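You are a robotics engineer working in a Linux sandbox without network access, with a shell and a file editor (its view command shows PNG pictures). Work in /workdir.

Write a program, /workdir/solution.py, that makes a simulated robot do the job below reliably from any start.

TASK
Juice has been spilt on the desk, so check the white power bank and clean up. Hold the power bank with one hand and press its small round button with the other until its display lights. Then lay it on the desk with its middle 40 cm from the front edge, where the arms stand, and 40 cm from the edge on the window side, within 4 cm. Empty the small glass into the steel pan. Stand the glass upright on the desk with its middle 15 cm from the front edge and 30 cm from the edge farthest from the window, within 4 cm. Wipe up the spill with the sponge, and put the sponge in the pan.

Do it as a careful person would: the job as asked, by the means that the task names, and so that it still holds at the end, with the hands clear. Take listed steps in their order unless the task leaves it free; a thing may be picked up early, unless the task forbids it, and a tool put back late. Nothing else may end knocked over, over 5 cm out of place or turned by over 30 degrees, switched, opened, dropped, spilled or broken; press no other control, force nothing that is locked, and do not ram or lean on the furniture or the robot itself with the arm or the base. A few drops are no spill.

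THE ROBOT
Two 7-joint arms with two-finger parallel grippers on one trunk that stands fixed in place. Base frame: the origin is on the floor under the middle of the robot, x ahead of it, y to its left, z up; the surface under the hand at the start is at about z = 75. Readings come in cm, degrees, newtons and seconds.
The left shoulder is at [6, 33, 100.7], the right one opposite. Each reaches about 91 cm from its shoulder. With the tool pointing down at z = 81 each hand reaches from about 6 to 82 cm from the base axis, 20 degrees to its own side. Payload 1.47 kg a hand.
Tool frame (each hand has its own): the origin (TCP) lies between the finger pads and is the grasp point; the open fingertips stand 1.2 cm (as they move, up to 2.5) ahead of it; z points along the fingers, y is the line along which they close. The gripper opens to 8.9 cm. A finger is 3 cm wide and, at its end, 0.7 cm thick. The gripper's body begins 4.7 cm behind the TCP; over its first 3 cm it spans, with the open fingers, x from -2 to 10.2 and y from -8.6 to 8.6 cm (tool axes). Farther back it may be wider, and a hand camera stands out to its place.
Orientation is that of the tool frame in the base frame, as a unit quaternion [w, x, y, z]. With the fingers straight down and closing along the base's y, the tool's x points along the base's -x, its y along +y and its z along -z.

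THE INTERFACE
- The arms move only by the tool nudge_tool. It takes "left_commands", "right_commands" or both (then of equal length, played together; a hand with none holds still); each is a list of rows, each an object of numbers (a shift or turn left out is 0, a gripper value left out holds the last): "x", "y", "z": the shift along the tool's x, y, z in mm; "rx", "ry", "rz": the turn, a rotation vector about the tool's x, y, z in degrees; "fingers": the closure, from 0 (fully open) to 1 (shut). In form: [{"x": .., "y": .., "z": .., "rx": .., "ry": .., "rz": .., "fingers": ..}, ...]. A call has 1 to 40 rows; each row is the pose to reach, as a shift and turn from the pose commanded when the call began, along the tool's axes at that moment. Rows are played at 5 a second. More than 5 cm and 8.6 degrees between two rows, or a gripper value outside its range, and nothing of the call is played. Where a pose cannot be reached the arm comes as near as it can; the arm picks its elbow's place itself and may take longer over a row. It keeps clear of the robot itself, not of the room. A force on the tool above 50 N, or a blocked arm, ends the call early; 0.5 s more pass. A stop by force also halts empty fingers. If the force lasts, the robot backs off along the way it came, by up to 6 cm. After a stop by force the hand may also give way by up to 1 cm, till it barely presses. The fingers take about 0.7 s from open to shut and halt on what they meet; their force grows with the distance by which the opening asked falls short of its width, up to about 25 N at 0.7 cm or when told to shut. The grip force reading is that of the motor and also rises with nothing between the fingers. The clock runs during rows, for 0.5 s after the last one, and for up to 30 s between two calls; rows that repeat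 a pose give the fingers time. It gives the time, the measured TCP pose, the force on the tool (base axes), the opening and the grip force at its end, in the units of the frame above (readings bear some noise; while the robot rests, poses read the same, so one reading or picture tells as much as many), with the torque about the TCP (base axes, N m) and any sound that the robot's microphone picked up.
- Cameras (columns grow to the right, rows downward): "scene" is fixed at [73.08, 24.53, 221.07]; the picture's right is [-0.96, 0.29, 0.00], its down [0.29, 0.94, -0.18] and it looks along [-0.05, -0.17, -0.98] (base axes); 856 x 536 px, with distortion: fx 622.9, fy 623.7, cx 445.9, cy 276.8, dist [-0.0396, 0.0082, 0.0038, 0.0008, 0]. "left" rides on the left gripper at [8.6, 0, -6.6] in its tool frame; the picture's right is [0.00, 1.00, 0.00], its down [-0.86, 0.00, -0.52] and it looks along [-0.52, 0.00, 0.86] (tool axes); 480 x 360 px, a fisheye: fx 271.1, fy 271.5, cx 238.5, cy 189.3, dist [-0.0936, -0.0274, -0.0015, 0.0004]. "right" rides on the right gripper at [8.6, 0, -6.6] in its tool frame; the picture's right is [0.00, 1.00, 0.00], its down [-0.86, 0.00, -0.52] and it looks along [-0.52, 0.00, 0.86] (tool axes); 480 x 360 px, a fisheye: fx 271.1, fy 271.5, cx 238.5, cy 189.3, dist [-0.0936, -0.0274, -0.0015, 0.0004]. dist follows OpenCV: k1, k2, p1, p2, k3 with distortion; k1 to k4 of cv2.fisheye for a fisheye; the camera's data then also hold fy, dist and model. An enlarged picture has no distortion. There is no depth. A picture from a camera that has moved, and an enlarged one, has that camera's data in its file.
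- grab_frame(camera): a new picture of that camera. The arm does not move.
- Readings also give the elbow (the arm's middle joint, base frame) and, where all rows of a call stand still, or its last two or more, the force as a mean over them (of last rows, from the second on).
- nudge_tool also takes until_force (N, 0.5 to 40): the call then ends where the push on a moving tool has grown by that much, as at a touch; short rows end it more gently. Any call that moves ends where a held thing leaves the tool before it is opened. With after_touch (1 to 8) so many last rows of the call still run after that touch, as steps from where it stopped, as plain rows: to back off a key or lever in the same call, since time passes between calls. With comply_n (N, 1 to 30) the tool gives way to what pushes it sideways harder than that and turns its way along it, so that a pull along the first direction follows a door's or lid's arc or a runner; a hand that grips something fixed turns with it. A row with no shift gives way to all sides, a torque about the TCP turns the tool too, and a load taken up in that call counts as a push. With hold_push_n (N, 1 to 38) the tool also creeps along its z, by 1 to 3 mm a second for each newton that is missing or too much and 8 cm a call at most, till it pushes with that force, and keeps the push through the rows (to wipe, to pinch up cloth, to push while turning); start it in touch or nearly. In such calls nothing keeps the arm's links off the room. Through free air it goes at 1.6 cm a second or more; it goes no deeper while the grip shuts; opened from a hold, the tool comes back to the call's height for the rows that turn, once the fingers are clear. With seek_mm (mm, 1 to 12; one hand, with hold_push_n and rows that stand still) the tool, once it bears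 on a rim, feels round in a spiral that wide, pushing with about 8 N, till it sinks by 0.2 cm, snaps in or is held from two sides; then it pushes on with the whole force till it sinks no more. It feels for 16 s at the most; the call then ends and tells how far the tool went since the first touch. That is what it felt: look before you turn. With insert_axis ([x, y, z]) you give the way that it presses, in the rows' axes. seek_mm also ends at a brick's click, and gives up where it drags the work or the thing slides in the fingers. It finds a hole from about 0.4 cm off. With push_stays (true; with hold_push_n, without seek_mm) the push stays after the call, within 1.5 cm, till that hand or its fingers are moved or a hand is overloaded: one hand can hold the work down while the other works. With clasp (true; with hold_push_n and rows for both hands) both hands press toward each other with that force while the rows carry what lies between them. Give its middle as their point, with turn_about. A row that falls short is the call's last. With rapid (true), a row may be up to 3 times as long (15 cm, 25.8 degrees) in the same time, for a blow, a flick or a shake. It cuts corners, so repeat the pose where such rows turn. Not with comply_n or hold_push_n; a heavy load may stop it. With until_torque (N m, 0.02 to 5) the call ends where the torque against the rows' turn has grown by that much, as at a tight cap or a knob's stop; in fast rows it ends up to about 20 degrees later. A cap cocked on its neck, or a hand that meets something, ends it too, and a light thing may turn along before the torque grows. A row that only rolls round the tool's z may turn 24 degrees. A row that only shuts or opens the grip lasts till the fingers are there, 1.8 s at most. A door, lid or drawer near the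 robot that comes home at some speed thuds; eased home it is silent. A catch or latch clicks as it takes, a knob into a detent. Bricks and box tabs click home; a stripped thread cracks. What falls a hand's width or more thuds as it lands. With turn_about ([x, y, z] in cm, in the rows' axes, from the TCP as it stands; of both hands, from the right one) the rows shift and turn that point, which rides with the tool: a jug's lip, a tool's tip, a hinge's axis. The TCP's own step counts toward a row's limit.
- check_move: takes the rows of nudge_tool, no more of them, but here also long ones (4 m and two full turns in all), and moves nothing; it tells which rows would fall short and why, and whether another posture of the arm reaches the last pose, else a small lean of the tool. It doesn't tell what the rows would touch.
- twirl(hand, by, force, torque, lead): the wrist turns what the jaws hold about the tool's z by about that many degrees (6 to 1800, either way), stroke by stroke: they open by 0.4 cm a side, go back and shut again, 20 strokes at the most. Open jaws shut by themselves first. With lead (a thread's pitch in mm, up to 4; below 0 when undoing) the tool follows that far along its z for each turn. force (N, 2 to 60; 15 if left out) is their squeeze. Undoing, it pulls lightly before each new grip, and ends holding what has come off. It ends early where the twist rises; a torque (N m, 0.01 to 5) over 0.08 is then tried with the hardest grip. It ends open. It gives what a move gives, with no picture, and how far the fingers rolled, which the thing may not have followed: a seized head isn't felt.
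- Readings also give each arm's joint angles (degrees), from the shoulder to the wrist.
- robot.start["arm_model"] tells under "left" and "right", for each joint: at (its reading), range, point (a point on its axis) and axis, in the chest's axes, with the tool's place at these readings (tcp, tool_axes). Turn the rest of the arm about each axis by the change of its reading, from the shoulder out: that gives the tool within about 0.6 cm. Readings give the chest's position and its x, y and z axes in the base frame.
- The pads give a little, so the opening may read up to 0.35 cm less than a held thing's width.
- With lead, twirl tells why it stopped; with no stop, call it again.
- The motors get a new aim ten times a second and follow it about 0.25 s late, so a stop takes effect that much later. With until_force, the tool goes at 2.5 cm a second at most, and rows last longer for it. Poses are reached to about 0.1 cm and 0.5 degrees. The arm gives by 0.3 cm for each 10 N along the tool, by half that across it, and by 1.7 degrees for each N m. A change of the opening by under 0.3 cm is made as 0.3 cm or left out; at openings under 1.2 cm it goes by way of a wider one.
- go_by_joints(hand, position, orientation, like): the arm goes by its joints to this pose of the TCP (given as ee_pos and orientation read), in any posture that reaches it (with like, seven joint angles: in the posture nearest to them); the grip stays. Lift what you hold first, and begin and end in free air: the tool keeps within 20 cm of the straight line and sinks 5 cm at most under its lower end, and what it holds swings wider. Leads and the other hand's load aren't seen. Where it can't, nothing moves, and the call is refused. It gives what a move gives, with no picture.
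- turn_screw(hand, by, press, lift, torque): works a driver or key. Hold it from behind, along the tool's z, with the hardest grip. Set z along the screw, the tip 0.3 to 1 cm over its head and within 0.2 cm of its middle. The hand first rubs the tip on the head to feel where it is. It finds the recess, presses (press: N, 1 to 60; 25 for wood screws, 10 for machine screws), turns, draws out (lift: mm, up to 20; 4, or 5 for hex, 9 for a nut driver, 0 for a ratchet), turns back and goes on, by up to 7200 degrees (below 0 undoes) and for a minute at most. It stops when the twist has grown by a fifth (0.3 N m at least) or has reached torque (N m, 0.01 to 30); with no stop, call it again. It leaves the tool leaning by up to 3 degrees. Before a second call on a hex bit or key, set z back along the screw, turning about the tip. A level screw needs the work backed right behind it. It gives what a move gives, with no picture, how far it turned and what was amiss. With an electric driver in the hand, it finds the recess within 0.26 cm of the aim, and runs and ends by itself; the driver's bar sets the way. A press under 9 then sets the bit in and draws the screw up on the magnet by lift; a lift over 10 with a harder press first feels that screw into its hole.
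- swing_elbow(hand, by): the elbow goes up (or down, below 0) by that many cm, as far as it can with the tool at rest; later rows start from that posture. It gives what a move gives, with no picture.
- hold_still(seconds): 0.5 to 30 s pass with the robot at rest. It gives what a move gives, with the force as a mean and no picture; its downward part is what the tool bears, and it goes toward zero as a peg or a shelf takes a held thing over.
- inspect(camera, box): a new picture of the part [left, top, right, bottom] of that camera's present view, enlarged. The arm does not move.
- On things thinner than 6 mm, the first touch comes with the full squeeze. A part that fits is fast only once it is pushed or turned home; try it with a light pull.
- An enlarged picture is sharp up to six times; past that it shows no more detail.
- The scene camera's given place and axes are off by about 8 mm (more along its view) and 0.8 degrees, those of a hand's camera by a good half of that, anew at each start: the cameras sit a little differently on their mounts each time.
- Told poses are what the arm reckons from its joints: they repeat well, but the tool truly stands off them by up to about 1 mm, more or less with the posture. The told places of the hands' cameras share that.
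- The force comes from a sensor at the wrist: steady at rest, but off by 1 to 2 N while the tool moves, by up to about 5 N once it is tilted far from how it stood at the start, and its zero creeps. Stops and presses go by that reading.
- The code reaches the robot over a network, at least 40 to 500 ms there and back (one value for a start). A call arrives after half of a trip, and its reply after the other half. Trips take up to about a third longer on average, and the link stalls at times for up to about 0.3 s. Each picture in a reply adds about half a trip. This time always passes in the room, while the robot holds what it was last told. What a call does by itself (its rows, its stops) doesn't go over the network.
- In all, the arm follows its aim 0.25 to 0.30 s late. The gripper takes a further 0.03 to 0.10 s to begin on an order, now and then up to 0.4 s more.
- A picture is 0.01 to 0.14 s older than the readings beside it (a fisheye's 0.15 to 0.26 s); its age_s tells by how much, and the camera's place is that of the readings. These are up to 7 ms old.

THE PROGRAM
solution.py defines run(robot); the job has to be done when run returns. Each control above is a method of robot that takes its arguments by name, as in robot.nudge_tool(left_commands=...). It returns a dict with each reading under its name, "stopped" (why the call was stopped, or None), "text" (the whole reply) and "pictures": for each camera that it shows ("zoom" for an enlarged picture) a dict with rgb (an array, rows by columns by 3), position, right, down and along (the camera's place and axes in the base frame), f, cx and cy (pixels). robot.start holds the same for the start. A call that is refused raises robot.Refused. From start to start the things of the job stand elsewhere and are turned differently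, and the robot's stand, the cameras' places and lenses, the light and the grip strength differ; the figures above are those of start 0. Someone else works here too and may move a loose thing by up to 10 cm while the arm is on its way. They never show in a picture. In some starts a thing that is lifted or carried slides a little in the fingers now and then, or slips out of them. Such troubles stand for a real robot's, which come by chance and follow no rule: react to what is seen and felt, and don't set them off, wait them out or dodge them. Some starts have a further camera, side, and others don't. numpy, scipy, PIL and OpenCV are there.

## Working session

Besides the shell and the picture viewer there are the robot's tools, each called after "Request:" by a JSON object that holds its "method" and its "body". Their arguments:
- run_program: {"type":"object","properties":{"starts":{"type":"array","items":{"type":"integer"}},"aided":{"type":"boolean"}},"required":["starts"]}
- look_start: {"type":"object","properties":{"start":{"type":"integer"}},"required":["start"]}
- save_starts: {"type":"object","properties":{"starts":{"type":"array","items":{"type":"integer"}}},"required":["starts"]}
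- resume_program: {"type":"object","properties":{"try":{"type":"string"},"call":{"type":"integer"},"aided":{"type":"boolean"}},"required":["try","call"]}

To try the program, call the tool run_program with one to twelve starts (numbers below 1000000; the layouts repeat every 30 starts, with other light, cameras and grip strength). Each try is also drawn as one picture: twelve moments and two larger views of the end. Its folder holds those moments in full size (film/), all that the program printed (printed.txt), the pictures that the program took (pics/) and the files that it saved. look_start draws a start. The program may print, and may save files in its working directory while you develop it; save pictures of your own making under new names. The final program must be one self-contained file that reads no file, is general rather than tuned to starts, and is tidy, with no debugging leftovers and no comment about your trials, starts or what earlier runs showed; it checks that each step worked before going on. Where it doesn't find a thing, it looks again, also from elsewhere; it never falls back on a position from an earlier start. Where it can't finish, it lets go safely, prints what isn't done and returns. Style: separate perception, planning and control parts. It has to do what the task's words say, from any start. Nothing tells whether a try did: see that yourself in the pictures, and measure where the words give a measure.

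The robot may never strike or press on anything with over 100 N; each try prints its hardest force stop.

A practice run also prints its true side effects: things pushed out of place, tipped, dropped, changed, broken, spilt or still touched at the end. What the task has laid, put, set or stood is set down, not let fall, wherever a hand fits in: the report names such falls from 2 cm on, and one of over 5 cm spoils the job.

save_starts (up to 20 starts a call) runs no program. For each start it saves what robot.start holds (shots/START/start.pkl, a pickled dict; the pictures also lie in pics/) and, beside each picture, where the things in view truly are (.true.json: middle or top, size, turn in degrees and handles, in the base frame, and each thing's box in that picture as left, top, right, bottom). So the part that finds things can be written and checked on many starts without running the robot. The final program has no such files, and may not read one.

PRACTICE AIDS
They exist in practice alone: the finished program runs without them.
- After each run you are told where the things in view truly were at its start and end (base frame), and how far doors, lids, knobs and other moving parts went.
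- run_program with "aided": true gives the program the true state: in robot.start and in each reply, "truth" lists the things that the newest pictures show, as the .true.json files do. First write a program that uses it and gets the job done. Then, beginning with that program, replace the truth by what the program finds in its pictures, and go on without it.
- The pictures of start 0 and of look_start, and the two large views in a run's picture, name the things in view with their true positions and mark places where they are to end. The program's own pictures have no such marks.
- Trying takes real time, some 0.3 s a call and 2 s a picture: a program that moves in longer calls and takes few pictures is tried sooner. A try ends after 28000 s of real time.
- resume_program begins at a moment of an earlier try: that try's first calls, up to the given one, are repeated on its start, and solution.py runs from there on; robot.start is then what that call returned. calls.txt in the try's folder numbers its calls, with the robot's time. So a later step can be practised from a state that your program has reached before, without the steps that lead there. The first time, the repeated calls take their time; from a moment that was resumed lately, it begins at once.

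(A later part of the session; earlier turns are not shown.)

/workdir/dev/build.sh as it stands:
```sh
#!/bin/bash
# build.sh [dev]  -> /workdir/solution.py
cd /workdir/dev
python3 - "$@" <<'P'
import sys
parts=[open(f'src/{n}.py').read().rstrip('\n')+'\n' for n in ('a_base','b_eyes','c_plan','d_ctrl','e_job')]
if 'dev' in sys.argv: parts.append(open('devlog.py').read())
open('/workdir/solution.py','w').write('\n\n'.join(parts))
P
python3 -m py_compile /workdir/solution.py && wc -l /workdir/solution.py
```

```bash
cd /workdir/dev; cat src/d_ctrl.py src/e_job.py
```

```text
# ======================================================================================
# Control: the robot's calls
# ======================================================================================

class Body:
    """The robot with its latest readings. A move that goes wrong raises a Setback."""

    def __init__(self, robot):
        self.robot, self.reading = robot, robot.start
        self.models = {hand: ArmModel(robot.start, hand) for hand in HANDS}

    def pose(self, hand):
        w, x, y, z = self.reading[f"{hand}_orientation"]
        return frame(self.reading[f"{hand}_ee_pos"], Rotation.from_quat([x, y, z, w]).as_matrix())

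    def posture(self, hand):
        return np.radians(self.reading[f"{hand}_joint angles"])

    def gap(self, hand):
        return max(0.0, self.reading[f"{hand}_finger_gap"])

    def grip_force(self, hand):
        return self.reading[f"{hand}_grasp_force"]

    def upward_force(self, hand):
        return self.reading[f"{hand}_ft_force"][2]

    def _call(self, control, **arguments):
        try:
            reply = getattr(self.robot, control)(**arguments)
        except self.robot.Refused as refusal:
            raise Setback(f"{control} was refused: {refusal}") from refusal
        if "left_ee_pos" in reply:
            self.reading = reply
        return reply

    def _rows(self, hand, poses):
        """The rows for these poses; their turn runs on unbroken past a half turn."""
        here, rows, turn = self.pose(hand), [], np.zeros(3)
        for pose in poses:
            shift = 10 * here[:3, :3].T @ (pose[:3, 3] - here[:3, 3])
            short = turn_between(here, pose)
            turns = np.outer([1.0, 1.0 - 360 / max(np.linalg.norm(short), 1.0)], short)
            turn = turns[np.linalg.norm(turns - turn, axis=1).argmin()]
            rows.append(dict(zip(("x", "y", "z", "rx", "ry", "rz"), map(float, (*shift, *turn)))))
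        return {f"{hand}_commands": rows}

    def _check_arrival(self, hand, target):
        here = self.pose(hand)
        if (np.linalg.norm(here[:3, 3] - target[:3, 3]) > 1.2
                or np.linalg.norm(turn_between(here, target)) > 5):
            raise Setback(f"the {hand} hand fell short of its aim")

    def can_follow(self, hand, keys):
        poses = densify([self.pose(hand)] + keys, 30.0, 25.0)[1:41]
        return "fall short" not in self._call("check_move", **self._rows(hand, poses))["text"]

    def follow(self, hand, keys, step=2.5, turn=6.0):
        """Moves through the key poses, by at most that step and turn in each row."""
        poses = densify([self.pose(hand)] + list(keys), step, turn)[1:]
        size = min(40, int(165 / turn))
        for index in range(0, len(poses), size):
            reply = self._call("nudge_tool", **self._rows(hand, poses[index:index + size]))
            if reply["stopped"]:
                raise Setback(f"the {hand} hand was stopped: {reply['stopped']}")
        self._check_arrival(hand, keys[-1])

    def feel(self, hand, target, force, step):
        """Moves toward the target till the push has grown by that force; tells if it has."""
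        poses = densify([self.pose(hand), target], step, 3.0)[1:]
        for index in range(0, len(poses), 40):
            reply = self._call("nudge_tool", until_force=force,
                               **self._rows(hand, poses[index:index + 40]))
            if reply["stopped"] and "as much as was asked" not in reply["stopped"]:
                raise Setback(f"the {hand} hand was stopped: {reply['stopped']}")
            if reply["stopped"]:
                return True
        return False

    def rise(self, hand, height, step=1.5):
        self.follow(hand, [shifted(self.pose(hand), height * UP)], step)

    def set_gap(self, hand, gap, rows=1):
        """Opens or shuts the fingers, in even steps if there are several rows."""
        gaps = np.linspace(self.gap(hand), gap, rows + 1)[1:]
        closures = np.clip(1 - np.append(gaps, gap) / FULL_GAP, 0.0, 1.0)
        self._call("nudge_tool", **{f"{hand}_commands": [{"fingers": float(closure)}
                                                         for closure in closures]})

    def go(self, hand, posture, target=None):
        """Goes by the joints to a posture, or with it to the exact pose of the tool."""
        model = self.models[hand]
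        target = model.forward(posture)[0][0] if target is None else target
        x, y, z, w = map(float, Rotation.from_matrix(target[:3, :3]).as_quat())
        reply = self._call("go_by_joints", hand=hand, position=target[:3, 3].tolist(),
                           orientation=[w, x, y, z], like=np.degrees(posture).tolist())
        if reply["stopped"]:
            raise Setback(f"the {hand} arm was stopped: {reply['stopped']}")
        self._check_arrival(hand, target)

    def raise_elbow(self, hand):
        self._call("swing_elbow", hand=hand, by=30.0)

    def wait(self, seconds):
        self._call("hold_still", seconds=seconds)

    def picture(self, camera):
        return self._call("grab_frame", camera=camera)["pictures"][camera]


# ======================================================================================
# The job
# ======================================================================================

class Job:
    """The steps of the task, each with its checks, and the skills that they share."""

    TRIES = 8

    def __init__(self, robot):
        self.body, self.scene = Body(robot), Scene()
        self.planner, self.eyes = Planner(self.body, self.scene), Eyes(self.body, self.scene)
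        self.lit = self.poured = self.spill_seen = self.wiped = False

    # ---- getting about --------------------------------------------------------------

    def travel(self, hand, route):
        """Takes the empty hand to the start of a route."""
        *vias, goal = self.planner.way(hand, route.start)
        for posture in vias:
            self.go(hand, posture)
        self.go(hand, goal, route.keys[0])

    def go(self, hand, posture, target=None):
        """A long joint move is made in parts, which keeps it to the rehearsed line."""
        start = self.body.posture(hand)
        parts = int(np.ceil(np.abs(posture - start).max() / np.radians(100)))
        for between in np.linspace(start, posture, parts + 1)[1:-1]:
            self.body.go(hand, between)
        self.body.go(hand, posture, target)

    def park(self, hand):
        route = first(self.planner.routes(hand, self.planner.rest(hand)), f"rest the {hand} arm")
        if np.abs(route.start - self.body.posture(hand)).max() > 0.1:
            self.travel(hand, route)

    def carry(self, hand, manoeuvre, what, suits=bool):
        """Takes the load to the start of a manoeuvre, and gives the route for the rest."""
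        def agreed(route):
            return route.swing or self.body.can_follow(hand, route.lead[1:] + route.keys[1:])

        may_swing = True
        for _ in range(self.TRIES):
            routes = filter(suits, self.planner.carries(hand, manoeuvre, may_swing=may_swing))
            route = first(filter(agreed, islice(routes, 8)), what)
            if route.swing:
                self.body.raise_elbow(hand)
            elif self.lead_in(hand, manoeuvre, route):
                return route
            may_swing = not route.swing
        raise Setback(f"kept losing the way to {what}")

    def lead_in(self, hand, manoeuvre, route):
        """Follows a route's lead in stages. False once the arm has strayed from the plan."""
        poses = densify(route.lead, 2.45, 5.9)[1:]
        while poses:
            stage, poses = poses[:10], poses[10:]
            self.body.follow(hand, stage)
            self.check_hold(hand)
            if not self.planner.is_feasible(hand, manoeuvre, poses + route.keys[1:]):
                return False
        return True

    def hands_for(self, *places):
        """Both hands, first the one that has these places in easier reach."""
        return sorted(HANDS, key=lambda hand: max(
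            np.linalg.norm(place - self.body.models[hand].shoulder[:2]) for place in places))

    # ---- looking --------------------------------------------------------------------

    def view(self, hand):
        return self.eyes.view(hand, self.body.picture(hand))

    def look_at(self, hand, xy, distance):
        routes = self.planner.routes(hand, self.planner.view(hand, xy, distance))
        self.travel(hand, first(routes, "look at the desk"))
        return self.view(hand)

    def survey(self):
        """Looks over the desk with both hands, and from more places if something is missed."""
        views = [self.view(hand) for hand in HANDS]
        for ahead, aside in ((53.0, 0.8), (68.0, 0.5), (48.0, 0.2), (60.0, 1.0)):
            for hand in HANDS:
                place = np.array([ahead, aside * self.body.models[hand].shoulder[1]])
                views.append(self.look_at(hand, place, 46.0))
                self.park(hand)
            if self.eyes.survey(views):
                return
        if not self.scene.desk:
            raise Setback("the desk's edges were not found")

    def locate(self, hand, name):
        """Finds a thing with this empty hand's camera, where it was or else anywhere, and
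        gives the close view of it."""
        self.park(other(hand))
        for distance in (30.0, 44.0) * (name in self.scene.things):
            view = self.look_at(hand, self.scene.things[name].xy, distance)
            if self.eyes.sees(view, name):
                return view
        for x, y in product((52.0, 72.0), (0.2, 0.9, -0.5)):
            place = np.array([x, y * self.body.models[hand].shoulder[1]])
            if self.eyes.search(self.look_at(hand, place, 44.0), name):
                view = self.look_at(hand, self.scene.things[name].xy, 30.0)
                if self.eyes.sees(view, name):
                    return view
        raise Setback(f"the {name} was not found")

    def inspect(self, name):
        """A close view of a thing, by the nearer hand or else by the other."""
        thing = self.scene.things.get(name)
        hand = self.hands_for(thing.xy)[0] if thing else HANDS[0]
        try:
            return self.locate(hand, name)
        except Setback as setback:
            print(f"Looking with the other hand: {setback}.")
            return self.locate(other(hand), name)

    # ---- picking up and putting down ------------------------------------------------

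    def is_holding(self, hand):
        name, gap = self.scene.held[hand].name, self.body.gap(hand)
        width = {"bank": BANK_SIZE[1], "glass": 2 * GLASS_RADIUS - 0.3, "sponge": SPONGE_GAP}[name]
        return self.body.grip_force(hand) > 2.5 and abs(gap - width) < 1.0

    def check_hold(self, hand):
        if not self.is_holding(hand):
            raise Setback(f"the {self.scene.held[hand].name} is not in the {hand} hand")

    def take(self, hand, route):
        """Goes down round a thing, looking on the way, and lifts it. False if it has moved."""
        hold, turn = route.note
        planned = self.scene.things[hold.name]
        if self.body.gap(hand) < FULL_GAP - 0.3:
            self.body.set_gap(hand, FULL_GAP)
        self.travel(hand, route)
        for height, lower in ((HOVER, 5.0), (5.0, 0.0)):
            seen = self.eyes.sees(self.view(hand), hold.name)
            thing = self.scene.things[hold.name]
            grasp = level_frame(thing.xy, thing.yaw + turn) @ hold.grip
            moved = thing.distance(planned.xy) > 1.5 or abs(wrap(thing.yaw - planned.yaw)) > 12
            if seen and not moved:
                self.body.follow(hand, [shifted(grasp, height * UP)])
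                if not self.body.feel(hand, shifted(grasp, lower * UP), 6.0, 0.5):
                    continue
            self.body.follow(hand, route.keys[:1])
            return False
        self.body.set_gap(hand, SPONGE_GAP if hold.name == "sponge" else 0.0, rows=6)
        self.scene.held[hand] = hold
        self.check_hold(hand)
        self.body.rise(hand, LIFT, step=0.8)
        self.check_hold(hand)
        return True

    def fetch(self, name, hands, grips, onward):
        """One of the hands picks a thing up by one of the grips(hand), for the manoeuvre
        onward(hand, grip). If it lies too awkwardly, it is first laid within easy reach."""
        def aside(hand, grip):
            return self.planner.lay_aside(hand, grip, self.scene.things[name].xy)

        for hand in hands:
            may_shift = True
            for _ in range(self.TRIES):
                self.locate(hand, name)
                wanted = grips(hand)
                direct = self.planner.pick(hand, name, wanted, onward)
                route = direct or (wanted and may_shift
                                   and self.planner.pick(hand, name, plain_grips(name), aside))
                if not route:
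                    break
                if self.take(hand, route):
                    if direct:
                        return hand
                    self.lay_ready(hand, wanted)
                    may_shift = False
        raise Setback(f"the {name} could not be picked up")

    def lay_ready(self, hand, grips):
        """Lays the load down where it is easily taken by one of these grips."""
        name, grip = self.scene.held[hand]
        least = min(cost for cost, _ in grips)

        def handy(route):
            grasps = self.planner.routes(hand, self.planner.grasp(name, route.note, grips))
            return any(grasp.cost < least + 2.0 for grasp in islice(grasps, 1))

        self.lay(hand, self.planner.lay_aside(hand, grip, self.body.pose(hand)[:2, 3]), handy)

    def lay(self, hand, manoeuvre, suits=bool):
        """Sets the load down by touch, lets go and rises."""
        name = self.scene.held[hand].name
        down = self.carry(hand, manoeuvre, f"put the {name} down", suits).keys[-1]
        self.body.feel(hand, shifted(down, -0.8 * UP), 3.0, 0.15)
        if self.body.pose(hand)[2, 3] > down[2, 3] + 2.2:
            raise Setback(f"something is in the way under the {name}")
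        self.let_go(hand)

    def let_go(self, hand, gap=FULL_GAP):
        name, left = self.scene.held[hand].name, self.eyes.load_pose(hand)
        self.body.set_gap(hand, gap, rows=8)
        self.scene.held[hand] = None
        self.scene.things[name] = Thing(left[:2, 3], azimuth(left[:3, 0]))
        self.body.rise(hand, HOVER, step=1.0)

    def lay_at_goal(self, hand):
        self.lay(hand, self.planner.lay_at_goal(*self.scene.held[hand]))

    def settle(self, name):
        """Sees that a thing is at its goal, or else brings it there; gives the view of it."""
        goal = self.scene.desk.goal(name)
        for _ in range(3):
            view = self.inspect(name)
            if self.scene.things[name].distance(goal) < 2.7:
                return view
            self.lay_at_goal(self.fetch(
                name, self.hands_for(goal, self.scene.things[name].xy), lambda _: plain_grips(name),
                lambda _, grip: self.planner.lay_at_goal(name, grip)))
        raise Setback(f"the {name} is not where it should be")

    # ---- the power bank -------------------------------------------------------------

    def check_bank(self):
        if not self.lit:
            hand = self.fetch("bank", self.hands_for(self.scene.desk.goal("bank")),
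                              lambda _: pressing_grips(), self.planner.present)
            self.light_display(hand)
            self.lay_at_goal(hand)
        self.settle("bank")

    def light_display(self, holder):
        presser, grip = other(holder), self.scene.held[holder].grip

        def pressable(route):
            press = self.planner.press(route.keys[-1] @ np.linalg.inv(grip))
            return any(self.planner.routes(presser, press, beside=route.end))

        self.carry(holder, self.planner.present(holder, grip), "hold the bank up", pressable)
        self.body.set_gap(presser, 0.0)
        press = self.planner.press(self.eyes.load_pose(holder))
        route = first(self.planner.routes(presser, press), "reach the button")
        self.travel(presser, route)
        asides = ((0.0, 0.0), (-0.5, 0.0), (0.5, 0.0), (0.0, 0.6), (0.0, -0.6))
        for aside, force in [(asides[0], 2.5), *product(asides, [4.0])]:
            self.check_hold(holder)
            self.press_button(holder, route.note, aside, force)
            if self.lit:
                break
        self.park(presser)
        self.body.set_gap(presser, FULL_GAP)
        if not self.lit:
            raise Setback("the display did not light")

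    def press_button(self, holder, manner, aside, force):
        """One gentle press, that far aside of where the button is seen."""
        presser = other(holder)
        if not self.eyes.refine_hold(self.view(presser), holder):
            raise Setback("the bank was not seen in the hand")
        bank = self.eyes.load_pose(holder)
        pose = self.planner.press_pose(shifted(bank, bank[:3, :2] @ aside), *manner)
        self.body.follow(presser, [shifted(pose, PRESS_HOVER * UP), shifted(pose, 1.5 * UP)], 1.0)
        self.body.feel(presser, shifted(pose, -1.2 * UP), force, 0.08)
        self.body.wait(1.5)
        self.body.follow(presser, [shifted(pose, 1.5 * UP)], 0.5)
        self.lit = self.eyes.display_is_lit(self.view(presser), holder)
        self.body.follow(presser, [shifted(pose, PRESS_HOVER * UP)])

    # ---- the glass ------------------------------------------------------------------

    def empty_glass(self):
        if not self.poured:
            self.inspect("pan")
            hand = self.fetch("glass", self.hands_for(self.scene.desk.goal("glass")),
                              lambda _: pouring_grips(), self.planner.pour)
            self.pour(hand)
            self.lay_at_goal(hand)
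        self.poured = self.eyes.glass_is_empty(self.settle("glass"))
        if not self.poured:
            raise Setback("there is still juice in the glass")

    def bring_to_pan(self, hand, manoeuvre, tolerance):
        """Carries the load to the start of manoeuvre(hand, grip), till the pan is seen there."""
        for _ in range(self.TRIES):
            pan = self.scene.things["pan"]
            route = self.carry(hand, manoeuvre(hand, self.scene.held[hand].grip), "reach the pan")
            if not self.eyes.sees(self.view(hand), "pan"):
                raise Setback("the pan was not seen beyond the hand")
            if self.scene.things["pan"].distance(pan.xy) < tolerance:
                return route
        raise Setback("the pan did not stay in its place")

    def pour(self, hand):
        _, upright, *tipping = self.bring_to_pan(hand, self.planner.pour, 1.0).keys
        self.body.follow(hand, [upright], step=1.6)
        self.check_hold(hand)
        self.body.follow(hand, tipping, step=1.0, turn=3.3)
        self.body.wait(2.0)
        self.poured = True
        self.body.follow(hand, tipping[-2::-1] + [upright], step=1.5, turn=5.5)
        self.check_hold(hand)

    # ---- the spill ------------------------------------------------------------------

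    def clean_up(self):
        if self.eyes.sponge_is_in_pan(self.inspect("pan")) and self.wiped:
            return
        if not self.spill_seen:
            self.inspect("spill")
            self.spill_seen = True
        hand = self.fetch("sponge", self.hands_for(self.scene.things["pan"].xy),
                          self.planner.stowing_grips,
                          self.planner.stow if self.wiped else self.planner.wipe)
        if not self.wiped:
            self.wipe(hand)
        self.stow_sponge(hand)
        if not self.eyes.sponge_is_in_pan(self.inspect("pan")):
            raise Setback("the sponge is not in the pan")

    def wipe(self, hand):
        for _ in range(3):
            manoeuvre = self.planner.wipe(hand, self.scene.held[hand].grip)
            _, begin, *strokes = self.carry(hand, manoeuvre, "wipe the spill").keys
            depth = self.bear_down(hand, begin)
            self.body.follow(hand, [shifted(key, -depth * UP) for key in strokes], step=1.2)
            self.body.rise(hand, LIFT + depth)
            self.check_hold(hand)
            view = self.planner.view(hand, self.scene.things["spill"].xy, 30.0, above_middle=23.0)
            self.carry(hand, view, "look at the wiped place")
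            self.wiped = self.eyes.is_clean(self.view(hand))
            if self.wiped:
                del self.scene.things["spill"]
                return
        raise Setback("the spill is still there")

    def bear_down(self, hand, pose):
        """Presses the sponge on the desk; gives how far below that pose the hand then is."""
        free = self.body.upward_force(hand)
        self.body.feel(hand, shifted(pose, -0.3 * UP), 2.5, 0.2)
        for _ in range(3):
            missing = 6.5 - (self.body.upward_force(hand) - free)
            height = max(self.body.pose(hand)[2, 3] - missing / 9, pose[2, 3] - 0.35)
            if missing > 1.0:
                self.body.follow(hand, [shifted(pose, (height - pose[2, 3]) * UP)], step=0.2)
        if self.body.upward_force(hand) - free < 2.0:
            raise Setback("the sponge does not bear on the desk")
        return pose[2, 3] - self.body.pose(hand)[2, 3]

    def stow_sponge(self, hand):
        route = self.bring_to_pan(hand, self.planner.stow, 0.5)
        _, above, inside = route.keys
        self.body.follow(hand, [above])
        self.body.feel(hand, shifted(inside, (0.8 - route.note) * UP), 2.5, 0.25)
        if self.body.pose(hand)[2, 3] > inside[2, 3] - route.note + 4.6:
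            raise Setback("the sponge did not go into the pan")
        self.body.set_gap(hand, STOW_GAP, rows=10)
        self.body.rise(hand, 1.0, step=0.3)
        self.let_go(hand, STOW_GAP + 1.2)

    # ---- all of it ------------------------------------------------------------------

    def recover(self):
        """Puts down what is still held and brings the hands to rest."""
        for hand in sorted(HANDS, key=lambda hand: bool(self.scene.held[hand])):
            try:
                hold = self.scene.held[hand]
                if hold and self.is_holding(hand):
                    self.body.rise(hand, max(1.0, DESK_Z + LIFT - self.eyes.load_pose(hand)[2, 3]))
                    here = self.body.pose(hand)[:2, 3]
                    self.lay(hand, self.planner.lay_aside(hand, hold.grip, here))
                elif hold:
                    self.let_go(hand)
                elif self.body.pose(hand)[2, 3] < DESK_Z + 12:
                    self.body.rise(hand, 6.0)
                self.park(hand)
            except Setback as setback:
                print(f"While clearing up: {setback}.")
                if self.scene.held[hand]:
                    self.set_down_here(hand)

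    def set_down_here(self, hand):
        """The last resort: lowers the load straight down till it bears, and lets go."""
        try:
            height = self.eyes.load_pose(hand)[2, 3] - DESK_Z
            self.body.feel(hand, shifted(self.body.pose(hand), -(height + 0.8) * UP), 3.0, 0.25)
            self.let_go(hand)
        except Setback as setback:
            print(f"While setting down: {setback}.")

    def attempt(self, step, tries=TRIES):
        """Does a step, anew after each setback; True once it has worked."""
        for _ in range(tries):
            try:
                step()
                return True
            except Setback as setback:
                print(f"Setback: {setback}.")
                self.recover()
        return False

    def do(self):
        """Does the steps in their order, then checks that each of them still holds."""
        steps = {"checking the power bank and laying it down": self.check_bank,
                 "emptying the glass and standing it": self.empty_glass,
                 "wiping up and putting the sponge in the pan": self.clean_up}
        undone = list(steps)
        if self.attempt(self.survey, 3):
            for step in steps.values():
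                self.attempt(step)
            undone = [what for what, step in steps.items() if not self.attempt(step, 2)]
        self.recover()
        print(f"Not done: {'; '.join(undone)}." if undone else "The job is done.")


def run(robot):
    Job(robot).do()
```

```bash
cd /workdir/dev; cat devlog.py; ls ../runs | tail -20; ls ../runs/014* | head -30
```

```text
# ---- dev logging ----
import pickle as _pk, sys as _sys, traceback as _tb
_LOG=[]; _TXT=open('trace.txt','w'); _JOB=[None]
def _say(*a): print(*a,file=_TXT,flush=True)
_call0=Body._call
def _where():
    return '>'.join(f.name for f in _tb.extract_stack() if f.name in vars(Job) and f.name not in('do','attempt','go','view','lead_in'))
def _call(self,control,**k):
    try: r=_call0(self,control,**k)
    except Setback as e: _say(_where(),control,'REFUSED',e); raise
    self.n=getattr(self,'n',0)+1
    if '_truth' in globals(): _truth(r)
    if 'heard' in r['text']:
        _say('   HEARD',r['text'][r['text'].index('heard'):][:60].split('\n')[0])
        if 'CLICK' in globals() and 'click' in r['text']: CLICK[0]+=1
    if control=='grab_frame':
        p=dict(r['pictures'][k['camera']]); p['png']=cv2.imencode('.png',p.pop('rgb'))[1]; sc=_JOB[0].scene
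        _LOG.append(dict(n=self.n,where=_where(),cam=k['camera'],pic=p,truth=r.get('truth'),reading={a:b for a,b in self.reading.items() if a.startswith(('left','right','time'))},
          held={h:v and (v.name,v.grip) for h,v in sc.held.items()},things={n:(t.xy.copy(),t.yaw) for n,t in sc.things.items()},desk=sc.desk and vars(sc.desk)))
        _say(self.n,_where(),'PIC',k['camera'],len(_LOG)-1)
    elif control=='check_move':
        if 'fall short' in r['text']: _say(self.n,_where(),'check',r['text'][:200])
    else:
        h=k.get('hand') or ('left' if 'left_commands' in k else 'right'); R=self.reading
        _say(self.n,_where(),control[:5],h[0],'t',R['time_s'],R[h+'_ee_pos'],'F',R[h+'_ft_force'],'gap',R[h+'_finger_gap'],R[h+'_grasp_force'],'q',[round(v) for v in R[h+'_joint angles']],(r.get('stopped') or '')[:90])
    return r
Body._call=_call
def run(robot):
    job=Job(robot); _JOB[0]=job
    try: job.do()
    except Exception: _tb.print_exc(file=_sys.stdout)
    st={k:v for k,v in robot.start.items()}
    _pk.dump(dict(start=st,log=_LOG),open('log.pkl','wb')); print('sim time',job.body.reading['time_s'],'calls',job.body.n,'pics',len(_LOG))
013_start18
013_start19
013_start20
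013_start22
013_start24
013_start25
013_start8
013_start9
014_start26
014_start29
014_start30
014_start31
014_start32
014_start33
014_start34
014_start42
014_start43
014_start48
014_start50
014_start54
../runs/014_start26:
calls.txt
film
film.png
log.pkl
pics
printed.txt
solution.py
trace.txt

../runs/014_start29:
calls.txt
film
film.png
log.pkl
pics
printed.txt
solution.py
trace.txt

../runs/014_start30:
calls.txt
film
film.png
log.pkl
pics
printed.txt
solution.py
trace.txt
```

```bash
cd /workdir/dev; awk 'length>100' src/*.py; ./build.sh; grep -n "truth\|open(\|pickle\|dev" /workdir/solution.py | head
```

```text
1726 /workdir/solution.py
```

Request:
{"method": "run_program", "body": {"starts": [316,317,321,323,327,328,301,305,306,307,310,311]}}

```text
start 316: the program ran to its end; ended at 297 s after 156 calls; force stops 0; side effects: none; picture: runs/015_start316/film.png
truly, at the start (base frame, cm): power bank middle [71.6, -4.0, 76.2], turned -5.0 degrees; power bank button middle [66.2, -2.1, 77.5], slid to -0.0 (shut 0.0, open 0.1); repair desk top [77.2, 5.0, 75.0], turned -90.0 degrees; small glass middle [51.7, 46.6, 78.6], turned 16.0 degrees; milk pan middle [86.7, 19.0, 79.9], turned 39.0 degrees; sponge middle [52.1, 17.2, 76.6]; spare pan top [80.7, 14.5, 75.5], turned 39.0 degrees
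truly, at the end (base frame, cm): power bank middle [74.4, -14.9, 76.2], turned -120.0 degrees; power bank button middle [78.4, -10.8, 77.5], slid to -0.0 (shut 0.0, open 0.1); repair desk top [77.2, 5.0, 75.0], turned -90.0 degrees; small glass middle [49.5, 34.5, 78.6], turned 16.0 degrees; milk pan middle [86.7, 19.0, 79.9], turned 39.0 degrees; sponge middle [80.7, 14.5, 77.1]; spare pan top [80.7, 14.5, 75.5], turned 39.0 degrees
truly, parts that move: power bank button slides from 0 (shut) to 1 (open) mm: -0 at the start, -0 to 0.4 on the way, -0 at the end; lid latch turns from 0 (shut) to 60 (open) degrees: -0 at the start, -0 to -0 on the way, -0 at the end; cook lever slides from 0 (shut) to 12 (open) mm: -0 at the start, -0 to -0 on the way, -0 at the end; rice cooker lid turns from 0 (shut) to 93 (open) degrees: -0 at the start, -0 to -0 on the way, -0 at the end; pen button slides from 0 (shut) to 5 (open) mm: -0 at the start, -0 to -0 on the way, -0 at the end
The job is done.

start 317: the program ran to its end; ended at 293 s after 133 calls; force stops 0; side effects: none; picture: runs/015_start317/film.png
truly, at the start (base frame, cm): power bank middle [40.4, -29.9, 76.2], turned -34.0 degrees; power bank button middle [36.5, -25.6, 77.5], slid to -0.0 (shut 0.0, open 0.1); repair desk top [72.2, -5.0, 75.0], turned -90.0 degrees; small glass middle [35.4, 38.0, 78.6], turned -9.0 degrees; milk pan middle [86.1, 8.9, 79.9], turned 93.0 degrees; sponge middle [59.0, -8.0, 76.6]; spare pan top [86.1, 1.4, 75.5], turned 93.0 degrees
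truly, at the end (base frame, cm): power bank middle [69.4, -26.0, 76.2], turned -119.0 degrees; power bank button middle [73.3, -21.7, 77.5], slid to -0.0 (shut 0.0, open 0.1); repair desk top [72.2, -5.0, 75.0], turned -90.0 degrees; small glass middle [44.8, 25.0, 78.6], turned 64.0 degrees; milk pan middle [85.8, 8.9, 79.9], turned 92.0 degrees; sponge middle [86.5, 1.4, 77.1]; spare pan top [85.7, 1.4, 75.5], turned 92.0 degrees
truly, parts that move: power bank button slides from 0 (shut) to 1 (open) mm: -0 at the start, -0 to 0.5 on the way, -0 at the end; lid latch turns from 0 (shut) to 60 (open) degrees: -0 at the start, -0 to -0 on the way, -0 at the end; cook lever slides from 0 (shut) to 12 (open) mm: -0 at the start, -0 to -0 on the way, -0 at the end; rice cooker lid turns from 0 (shut) to 93 (open) degrees: -0 at the start, -0 to -0 on the way, -0 at the end; pen button slides from 0 (shut) to 5 (open) mm: -0 at the start, -0 to -0 on the way, -0 at the end
The job is done.

start 321: the program ran to its end; ended at 407 s after 174 calls; force stops 0; side effects: none; picture: runs/015_start321/film.png
truly, at the start (base frame, cm): power bank middle [51.4, -31.1, 76.2], turned -66.0 degrees; repair desk top [77.2, -5.0, 75.0], turned -90.0 degrees; small glass middle [53.4, 47.7, 78.6], turned -68.0 degrees; milk pan middle [83.5, 6.1, 79.9], turned -173.0 degrees; sponge middle [61.6, 12.6, 76.6]; spare pan top [91.0, 6.6, 75.5], turned -173.0 degrees
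truly, at the end (base frame, cm): power bank middle [74.5, -25.0, 76.2], turned -105.0 degrees; power bank button middle [77.4, -20.0, 77.5], slid to -0.0 (shut 0.0, open 0.1); repair desk top [77.2, -5.0, 75.0], turned -90.0 degrees; small glass middle [49.6, 25.0, 78.6], turned -76.0 degrees; milk pan middle [82.8, 5.8, 79.9], turned -170.0 degrees; sponge middle [90.6, 6.8, 77.1]; spare pan top [90.3, 6.8, 75.5], turned -170.0 degrees
truly, parts that move: power bank button slides from 0 (shut) to 1 (open) mm: -0 at the start, -0 to 0.3 on the way, -0 at the end; lid latch turns from 0 (shut) to 60 (open) degrees: -0 at the start, -0 to -0 on the way, -0 at the end; cook lever slides from 0 (shut) to 12 (open) mm: -0 at the start, -0 to -0 on the way, -0 at the end; rice cooker lid turns from 0 (shut) to 93 (open) degrees: -0 at the start, -0 to -0 on the way, -0 at the end; pen button slides from 0 (shut) to 5 (open) mm: -0 at the start, -0 to -0 on the way, -0 at the end
Setback: the right hand was stopped: stopped in row 7 (right hand): the held thing left the tool; the commanded pose is now the measured one.
Setback: found no way to reach the pan.
The job is done.

start 323: the program ran to its end; ended at 277 s after 132 calls; force stops 0; side effects: none; picture: runs/015_start323/film.png
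truly, at the start (base frame, cm): power bank middle [65.3, -24.4, 76.2], turned 144.0 degrees; power bank button middle [69.0, -28.8, 77.5], slid to -0.0 (shut 0.0, open 0.1); repair desk top [77.2, 0.0, 75.0], turned -90.0 degrees; small glass middle [57.9, 33.0, 78.6], turned 108.0 degrees; milk pan middle [84.0, 5.9, 79.9], turned -96.0 degrees; sponge middle [64.1, 1.1, 76.6]; spare pan top [85.1, 13.3, 75.5], turned -96.0 degrees
truly, at the end (base frame, cm): power bank middle [74.7, -20.5, 76.2], turned -165.0 degrees; power bank button middle [80.6, -20.4, 77.5], slid to -0.0 (shut 0.0, open 0.1); repair desk top [77.2, 0.0, 75.0], turned -90.0 degrees; small glass middle [49.7, 29.6, 78.6], turned 78.0 degrees; milk pan middle [84.0, 5.9, 79.9], turned -95.0 degrees; sponge middle [85.4, 13.2, 77.1]; spare pan top [85.0, 13.3, 75.5], turned -95.0 degrees
truly, parts that move: power bank button slides from 0 (shut) to 1 (open) mm: -0 at the start, -0 to 0.7 on the way, -0 at the end; lid latch turns from 0 (shut) to 60 (open) degrees: -0 at the start, -0 to -0 on the way, -0 at the end; rice cooker lid turns from 0 (shut) to 93 (open) degrees: -0 at the start, -0 to -0 on the way, -0 at the end; cook lever slides from 0 (shut) to 12 (open) mm: -0 at the start, -0 to -0 on the way, -0 at the end; pen button slides from 0 (shut) to 5 (open) mm: -0 at the start, -0 to -0 on the way, -0 at the end
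The job is done.

start 327: the program ran to its end; ended at 375 s after 168 calls; force stops 0; side effects: none; picture: runs/015_start327/film.png
truly, at the start (base frame, cm): power bank middle [72.4, -25.7, 76.2], turned -8.0 degrees; repair desk top [82.2, 0.0, 75.0], turned -90.0 degrees; small glass middle [62.4, 52.8, 78.6], turned 90.0 degrees; milk pan middle [77.7, 0.4, 79.9], turned -168.0 degrees; sponge middle [48.8, 18.5, 76.6]; spare pan top [85.1, 1.6, 75.5], turned -168.0 degrees
truly, at the end (base frame, cm): power bank middle [80.0, -20.5, 76.2], turned -134.0 degrees; power bank button middle [85.0, -17.5, 77.5], slid to -0.0 (shut 0.0, open 0.1); repair desk top [82.2, 0.0, 75.0], turned -90.0 degrees; small glass middle [55.3, 29.6, 78.6], turned 105.0 degrees; milk pan middle [77.5, 0.3, 79.9], turned -169.0 degrees; sponge middle [85.0, 1.7, 77.1]; spare pan top [84.9, 1.5, 75.5], turned -169.0 degrees
truly, parts that move: power bank button slides from 0 (shut) to 1 (open) mm: -0 at the start, -0 to 0.3 on the way, -0 at the end; lid latch turns from 0 (shut) to 60 (open) degrees: -0 at the start, -0 to -0 on the way, -0 at the end; rice cooker lid turns from 0 (shut) to 93 (open) degrees: -0 at the start, -0 to -0 on the way, -0 at the end; cook lever slides from 0 (shut) to 12 (open) mm: -0 at the start, -0 to -0 on the way, -0 at the end; pen button slides from 0 (shut) to 5 (open) mm: -0 at the start, -0 to -0 on the way, -0 at the end
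Setback: the right hand was stopped: stopped in row 5 (right hand): the held thing left the tool; the commanded pose is now the measured one.
The job is done.

start 328: the program ran to its end; ended at 308 s after 134 calls; force stops 0; side effects: none; picture: runs/015_start328/film.png
truly, at the start (base frame, cm): power bank middle [62.0, -1.4, 76.2], turned 116.0 degrees; repair desk top [77.2, 0.0, 75.0], turned -90.0 degrees; small glass middle [50.6, 47.0, 78.6], turned 101.0 degrees; milk pan middle [69.9, 19.7, 79.9], turned -172.0 degrees; sponge middle [39.3, 29.6, 76.6]; spare pan top [77.4, 20.5, 75.5], turned -172.0 degrees
truly, at the end (base frame, cm): power bank middle [74.4, -20.5, 76.2], turned -134.0 degrees; power bank button middle [79.3, -17.4, 77.5], slid to -0.0 (shut 0.0, open 0.1); repair desk top [77.2, 0.0, 75.0], turned -90.0 degrees; small glass middle [49.5, 29.9, 78.6], turned 26.0 degrees; milk pan middle [69.9, 19.7, 79.9], turned -172.0 degrees; sponge middle [77.2, 20.6, 77.1]; spare pan top [77.4, 20.5, 75.5], turned -172.0 degrees
truly, parts that move: lid latch turns from 0 (shut) to 60 (open) degrees: -0 at the start, -0 to -0 on the way, -0 at the end; power bank button slides from 0 (shut) to 1 (open) mm: -0 at the start, -0 to 0.2 on the way, -0 at the end; cook lever slides from 0 (shut) to 12 (open) mm: -0 at the start, -0 to -0 on the way, -0 at the end; rice cooker lid turns from 0 (shut) to 93 (open) degrees: -0 at the start, -0 to -0 on the way, -0 at the end; pen button slides from 0 (shut) to 5 (open) mm: -0 at the start, -0 to -0 on the way, -0 at the end
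The job is done.

start 301: the program ran to its end; ended at 298 s after 129 calls; force stops 0; side effects: none; picture: runs/015_start301/film.png
truly, at the start (base frame, cm): power bank middle [42.3, -41.0, 76.2], turned -160.0 degrees; repair desk top [72.2, 0.0, 75.0], turned -90.0 degrees; small glass middle [33.9, 27.0, 78.6], turned 1.0 degrees; milk pan middle [81.9, 13.1, 79.9], turned -5.0 degrees; sponge middle [33.9, 10.8, 76.6]; spare pan top [74.5, 14.1, 75.5], turned -5.0 degrees
truly, at the end (base frame, cm): power bank middle [69.6, -20.5, 76.2], turned -150.0 degrees; power bank button middle [75.1, -18.9, 77.5], slid to -0.0 (shut 0.0, open 0.1); repair desk top [72.2, 0.0, 75.0], turned -90.0 degrees; small glass middle [44.9, 30.1, 78.6], turned -49.0 degrees; milk pan middle [81.9, 13.1, 79.9], turned -5.0 degrees; sponge middle [74.9, 13.9, 77.1]; spare pan top [74.5, 14.1, 75.5], turned -5.0 degrees
truly, parts that move: power bank button slides from 0 (shut) to 1 (open) mm: -0 at the start, -0 to 0.4 on the way, -0 at the end; lid latch turns from 0 (shut) to 60 (open) degrees: -0 at the start, -0 to -0 on the way, -0 at the end; cook lever slides from 0 (shut) to 12 (open) mm: -0 at the start, -0 to -0 on the way, -0 at the end; rice cooker lid turns from 0 (shut) to 93 (open) degrees: -0 at the start, -0 to -0 on the way, -0 at the end; pen button slides from 0 (shut) to 5 (open) mm: -0 at the start, -0 to -0 on the way, -0 at the end
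The job is done.

start 305: the program ran to its end; ended at 245 s after 128 calls; force stops 0; side effects: none; picture: runs/015_start305/film.png
truly, at the start (base frame, cm): power bank middle [50.8, -42.5, 76.2], turned -144.0 degrees; power bank button middle [56.2, -40.4, 77.5], slid to -0.0 (shut 0.0, open 0.1); repair desk top [77.2, -5.0, 75.0], turned -90.0 degrees; small glass middle [54.5, 13.9, 78.6], turned 32.0 degrees; milk pan middle [91.4, 6.2, 79.9], turned 14.0 degrees; sponge middle [47.5, 2.7, 76.6]; spare pan top [84.0, 4.7, 75.5], turned 14.0 degrees
truly, at the end (base frame, cm): power bank middle [74.4, -24.9, 76.2], turned -134.0 degrees; power bank button middle [79.4, -21.8, 77.5], slid to -0.0 (shut 0.0, open 0.1); repair desk top [77.2, -5.0, 75.0], turned -90.0 degrees; small glass middle [49.6, 24.9, 78.6], turned 47.0 degrees; milk pan middle [91.0, 6.2, 79.9], turned 14.0 degrees; sponge middle [83.9, 4.5, 77.1]; spare pan top [83.6, 4.7, 75.5], turned 14.0 degrees
truly, parts that move: power bank button slides from 0 (shut) to 1 (open) mm: -0 at the start, -0 to 0.5 on the way, -0 at the end; lid latch turns from 0 (shut) to 60 (open) degrees: -0 at the start, -0 to -0 on the way, -0 at the end; cook lever slides from 0 (shut) to 12 (open) mm: -0 at the start, -0 to -0 on the way, -0 at the end; rice cooker lid turns from 0 (shut) to 93 (open) degrees: -0 at the start, -0 to -0 on the way, -0 at the end; pen button slides from 0 (shut) to 5 (open) mm: -0 at the start, -0 to -0 on the way, -0 at the end
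The job is done.

start 306: the program ran to its end; ended at 257 s after 132 calls; force stops 0; side effects: none; picture: runs/015_start306/film.png
truly, at the start (base frame, cm): power bank middle [60.5, -25.3, 76.2], turned 24.0 degrees; repair desk top [82.2, -5.0, 75.0], turned -90.0 degrees; small glass middle [69.7, 43.9, 78.6], turned -25.0 degrees; milk pan middle [86.9, 4.3, 79.9], turned 27.0 degrees; sponge middle [51.9, 11.2, 76.6]; spare pan top [80.1, 1.2, 75.5], turned 27.0 degrees
truly, at the end (base frame, cm): power bank middle [79.2, -25.1, 76.2], turned -151.0 degrees; power bank button middle [84.8, -23.5, 77.5], slid to -0.0 (shut 0.0, open 0.1); repair desk top [82.2, -5.0, 75.0], turned -90.0 degrees; small glass middle [54.8, 24.9, 78.6], turned -10.0 degrees; milk pan middle [86.8, 4.3, 79.9], turned 26.0 degrees; sponge middle [80.4, 1.1, 77.1]; spare pan top [79.9, 1.3, 75.5], turned 26.0 degrees
truly, parts that move: power bank button slides from 0 (shut) to 1 (open) mm: -0 at the start, -0 to 0.4 on the way, -0 at the end; lid latch turns from 0 (shut) to 60 (open) degrees: -0 at the start, -0 to -0 on the way, -0 at the end; cook lever slides from 0 (shut) to 12 (open) mm: -0 at the start, -0 to -0 on the way, -0 at the end; rice cooker lid turns from 0 (shut) to 93 (open) degrees: -0 at the start, -0 to -0 on the way, -0 at the end; pen button slides from 0 (shut) to 5 (open) mm: -0 at the start, -0 to -0 on the way, -0 at the end
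The job is done.

start 307: the program ran to its end; ended at 256 s after 133 calls; force stops 0; side effects: none; picture: runs/015_start307/film.png
truly, at the start (base frame, cm): power bank middle [48.5, -40.3, 76.2], turned -12.0 degrees; repair desk top [77.2, 5.0, 75.0], turned -90.0 degrees; small glass middle [39.6, 34.2, 78.6], turned 50.0 degrees; milk pan middle [88.4, 14.7, 79.9], turned 18.0 degrees; sponge middle [63.5, 2.6, 76.6]; spare pan top [81.2, 12.8, 75.5], turned 18.0 degrees
truly, at the end (base frame, cm): power bank middle [74.3, -15.7, 76.2], turned -119.0 degrees; power bank button middle [78.3, -11.5, 77.5], slid to -0.0 (shut 0.0, open 0.1); repair desk top [77.2, 5.0, 75.0], turned -90.0 degrees; small glass middle [49.9, 34.8, 78.6], turned -9.0 degrees; milk pan middle [88.4, 14.7, 79.9], turned 18.0 degrees; sponge middle [81.0, 12.7, 77.1]; spare pan top [81.2, 12.8, 75.5], turned 18.0 degrees
truly, parts that move: power bank button slides from 0 (shut) to 1 (open) mm: -0 at the start, -0 to 0.3 on the way, -0 at the end; lid latch turns from 0 (shut) to 60 (open) degrees: -0 at the start, -0 to -0 on the way, -0 at the end; cook lever slides from 0 (shut) to 12 (open) mm: -0 at the start, -0 to -0 on the way, -0 at the end; rice cooker lid turns from 0 (shut) to 93 (open) degrees: -0 at the start, -0 to -0 on the way, -0 at the end; pen button slides from 0 (shut) to 5 (open) mm: -0 at the start, -0 to -0 on the way, -0 at the end
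The job is done.

start 310: the program ran to its end; ended at 258 s after 127 calls; force stops 0; side effects: none; picture: runs/015_start310/film.png
truly, at the start (base frame, cm): power bank middle [48.0, -39.2, 76.2], turned -127.0 degrees; power bank button middle [52.4, -35.5, 77.5], slid to -0.0 (shut 0.0, open 0.1); repair desk top [77.2, 0.0, 75.0], turned -90.0 degrees; small glass middle [52.5, 14.0, 78.6], turned 1.0 degrees; milk pan middle [77.4, 11.0, 79.9], turned -92.0 degrees; sponge middle [47.0, 5.2, 76.6]; spare pan top [78.0, 18.5, 75.5], turned -92.0 degrees
truly, at the end (base frame, cm): power bank middle [74.1, -20.9, 76.2], turned -119.0 degrees; power bank button middle [78.1, -16.7, 77.5], slid to -0.0 (shut 0.0, open 0.1); repair desk top [77.2, 0.0, 75.0], turned -90.0 degrees; small glass middle [49.6, 29.4, 78.6], turned 16.0 degrees; milk pan middle [77.4, 11.0, 79.9], turned -92.0 degrees; sponge middle [77.8, 18.5, 77.1]; spare pan top [78.0, 18.5, 75.5], turned -92.0 degrees
truly, parts that move: power bank button slides from 0 (shut) to 1 (open) mm: -0 at the start, -0 to 0.6 on the way, -0 at the end; lid latch turns from 0 (shut) to 60 (open) degrees: -0 at the start, -0 to -0 on the way, -0 at the end; cook lever slides from 0 (shut) to 12 (open) mm: -0 at the start, -0 to -0 on the way, -0 at the end; rice cooker lid turns from 0 (shut) to 93 (open) degrees: -0 at the start, -0 to -0 on the way, -0 at the end; pen button slides from 0 (shut) to 5 (open) mm: -0 at the start, -0 to -0 on the way, -0 at the end
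The job is done.

start 311: the program ran to its end; ended at 265 s after 129 calls; force stops 0; side effects: none; picture: runs/015_start311/film.png
truly, at the start (base frame, cm): power bank middle [42.7, -31.7, 76.2], turned 68.0 degrees; power bank button middle [39.3, -36.4, 77.5], slid to -0.0 (shut 0.0, open 0.1); repair desk top [77.2, 0.0, 75.0], turned -90.0 degrees; small glass middle [43.7, 21.1, 78.6], turned -69.0 degrees; milk pan middle [64.7, 6.6, 79.9], turned 91.0 degrees; sponge middle [45.5, 6.8, 76.6]; spare pan top [64.5, -0.9, 75.5], turned 91.0 degrees
truly, at the end (base frame, cm): power bank middle [73.9, -20.3, 76.2], turned -119.0 degrees; power bank button middle [77.9, -16.1, 77.5], slid to -0.0 (shut 0.0, open 0.1); repair desk top [77.2, 0.0, 75.0], turned -90.0 degrees; small glass middle [49.5, 29.4, 78.6], turned -54.0 degrees; milk pan middle [64.7, 6.6, 79.9], turned 91.0 degrees; sponge middle [64.5, -0.8, 77.1]; spare pan top [64.5, -0.9, 75.5], turned 91.0 degrees
truly, parts that move: power bank button slides from 0 (shut) to 1 (open) mm: -0 at the start, -0 to 0.5 on the way, -0 at the end; lid latch turns from 0 (shut) to 60 (open) degrees: -0 at the start, -0 to -0 on the way, -0 at the end; cook lever slides from 0 (shut) to 12 (open) mm: -0 at the start, -0 to -0 on the way, -0 at the end; rice cooker lid turns from 0 (shut) to 93 (open) degrees: -0 at the start, -0 to -0 on the way, -0 at the end; pen button slides from 0 (shut) to 5 (open) mm: -0 at the start, -0 to -0 on the way, -0 at the end
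The job is done.
```

```bash
cd /workdir; python3 - <<'P'
import numpy as np
R={316:((77.2,5),(74.4,-14.9),(49.5,34.5)),317:((72.2,-5),(69.4,-26),(44.8,25)),321:((77.2,-5),(74.5,-25),(49.6,25)),323:((77.2,0),(74.7,-20.5),(49.7,29.6)),327:((82.2,0),(80,-20.5),(55.3,29.6)),328:((77.2,0),(74.4,-20.5),(49.5,29.9)),301:((72.2,0),(69.6,-20.5),(44.9,30.1)),305:((77.2,-5),(74.4,-24.9),(49.6,24.9)),306:((82.2,-5),(79.2,-25.1),(54.8,24.9)),307:((77.2,5),(74.3,-15.7),(49.9,34.8)),310:((77.2,0),(74.1,-20.9),(49.6,29.4)),311:((77.2,0),(73.9,-20.3),(49.5,29.4))}
for s,(t,b,g) in R.items():
    t=np.array(t); print(s, np.round(b-(t+[-3.2,-20]),1), np.round(g-(t+[-28.2,30]),1))
P
ls runs/015_start328 runs/015_start328/pics runs/015_start328/film; cat runs/015_start328/printed.txt; sed -n 1,60p runs/015_start328/calls.txt | cut -c1-160
```

```text
316 [0.4 0.1] [ 0.5 -0.5]
317 [ 0.4 -1. ] [0.8 0. ]
321 [0.5 0. ] [0.6 0. ]
323 [ 0.7 -0.5] [ 0.7 -0.4]
327 [ 1.  -0.5] [ 1.3 -0.4]
328 [ 0.4 -0.5] [ 0.5 -0.1]
301 [ 0.6 -0.5] [0.9 0.1]
305 [0.4 0.1] [ 0.6 -0.1]
306 [ 0.2 -0.1] [ 0.8 -0.1]
307 [ 0.3 -0.7] [ 0.9 -0.2]
310 [ 0.1 -0.9] [ 0.6 -0.6]
311 [-0.1 -0.3] [ 0.5 -0.6]
runs/015_start328:
calls.txt
film
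film.png
pics
printed.txt
solution.py

runs/015_start328/film:
00_0s.png
01_22s.png
02_41s.png
03_58s.png
04_74s.png
05_96s.png
06_121s.png
07_155s.png
08_188s.png
09_222s.png
10_263s.png
11_308s.png

runs/015_start328/pics:
000_left.json
000_left.png
000_right.json
000_right.png
000_scene.json
000_scene.png
000_side.json
000_side.png
001_left.json
001_left.png
002_right.json
002_right.png
006_left.json
006_left.png
011_right.json
011_right.png
015_right.json
015_right.png
017_right.json
017_right.png
021_right.json
021_right.png
040_left.json
040_left.png
047_left.json
047_left.png
065_right.json
065_right.png
069_left.json
069_left.png
071_left.json
071_left.png
076_left.json
076_left.png
079_left.json
079_left.png
090_left.json
090_left.png
107_left.json
107_left.png
109_left.json
109_left.png
112_right.json
112_right.png
116_left.json
116_left.png
118_left.json
118_left.png
122_left.json
122_left.png
143_left.json
143_left.png
148_left.json
148_left.png
157_left.json
157_left.png
161_right.json
161_right.png
164_left.json
164_left.png
166_left.json
166_left.png
The job is done.
1 0.2 s grab_frame
2 0.8 s grab_frame
3 3.7 s go_by_joints
4 6.2 s go_by_joints
5 6.5 s grab_frame
6 8.6 s go_by_joints
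7 11.1 s go_by_joints
8 13.5 s go_by_joints
9 13.8 s grab_frame
10 15.8 s go_by_joints
11 22.3 s go_by_joints
12 22.9 s grab_frame
13 26.4 s go_by_joints
14 26.7 s grab_frame
15 28.1 s nudge_tool
16 30.6 s nudge_tool
17 30.9 s grab_frame
18 32.4 s nudge_tool
19 35.2 s nudge_tool
20 38.0 s nudge_tool
21 40.0 s nudge_tool
22 40.6 s check_move
23 43.5 s nudge_tool
24 46.4 s nudge_tool
25 49.3 s nudge_tool
26 52.2 s nudge_tool
27 53.3 s nudge_tool
28 55.4 s nudge_tool
29 57.7 s go_by_joints
30 60.6 s go_by_joints
31 61.0 s grab_frame
32 63.4 s nudge_tool
33 69.1 s nudge_tool
34 71.5 s hold_still
35 74.0 s nudge_tool
36 74.3 s grab_frame
37 75.8 s nudge_tool
38 78.8 s go_by_joints
39 81.0 s go_by_joints
40 83.6 s nudge_tool
41 84.1 s check_move
42 87.0 s nudge_tool
43 88.5 s nudge_tool
44 95.6 s nudge_tool
45 98.3 s nudge_tool
46 101.1 s nudge_tool
47 103.3 s go_by_joints
48 105.5 s go_by_joints
49 105.8 s grab_frame
50 108.3 s go_by_joints
51 110.9 s go_by_joints
52 111.2 s grab_frame
53 113.9 s go_by_joints
54 114.2 s grab_frame
55 118.5 s go_by_joints
56 121.0 s go_by_joints
57 121.3 s grab_frame
58 122.8 s nudge_tool
59 125.5 s nudge_tool
60 125.9 s grab_frame
```

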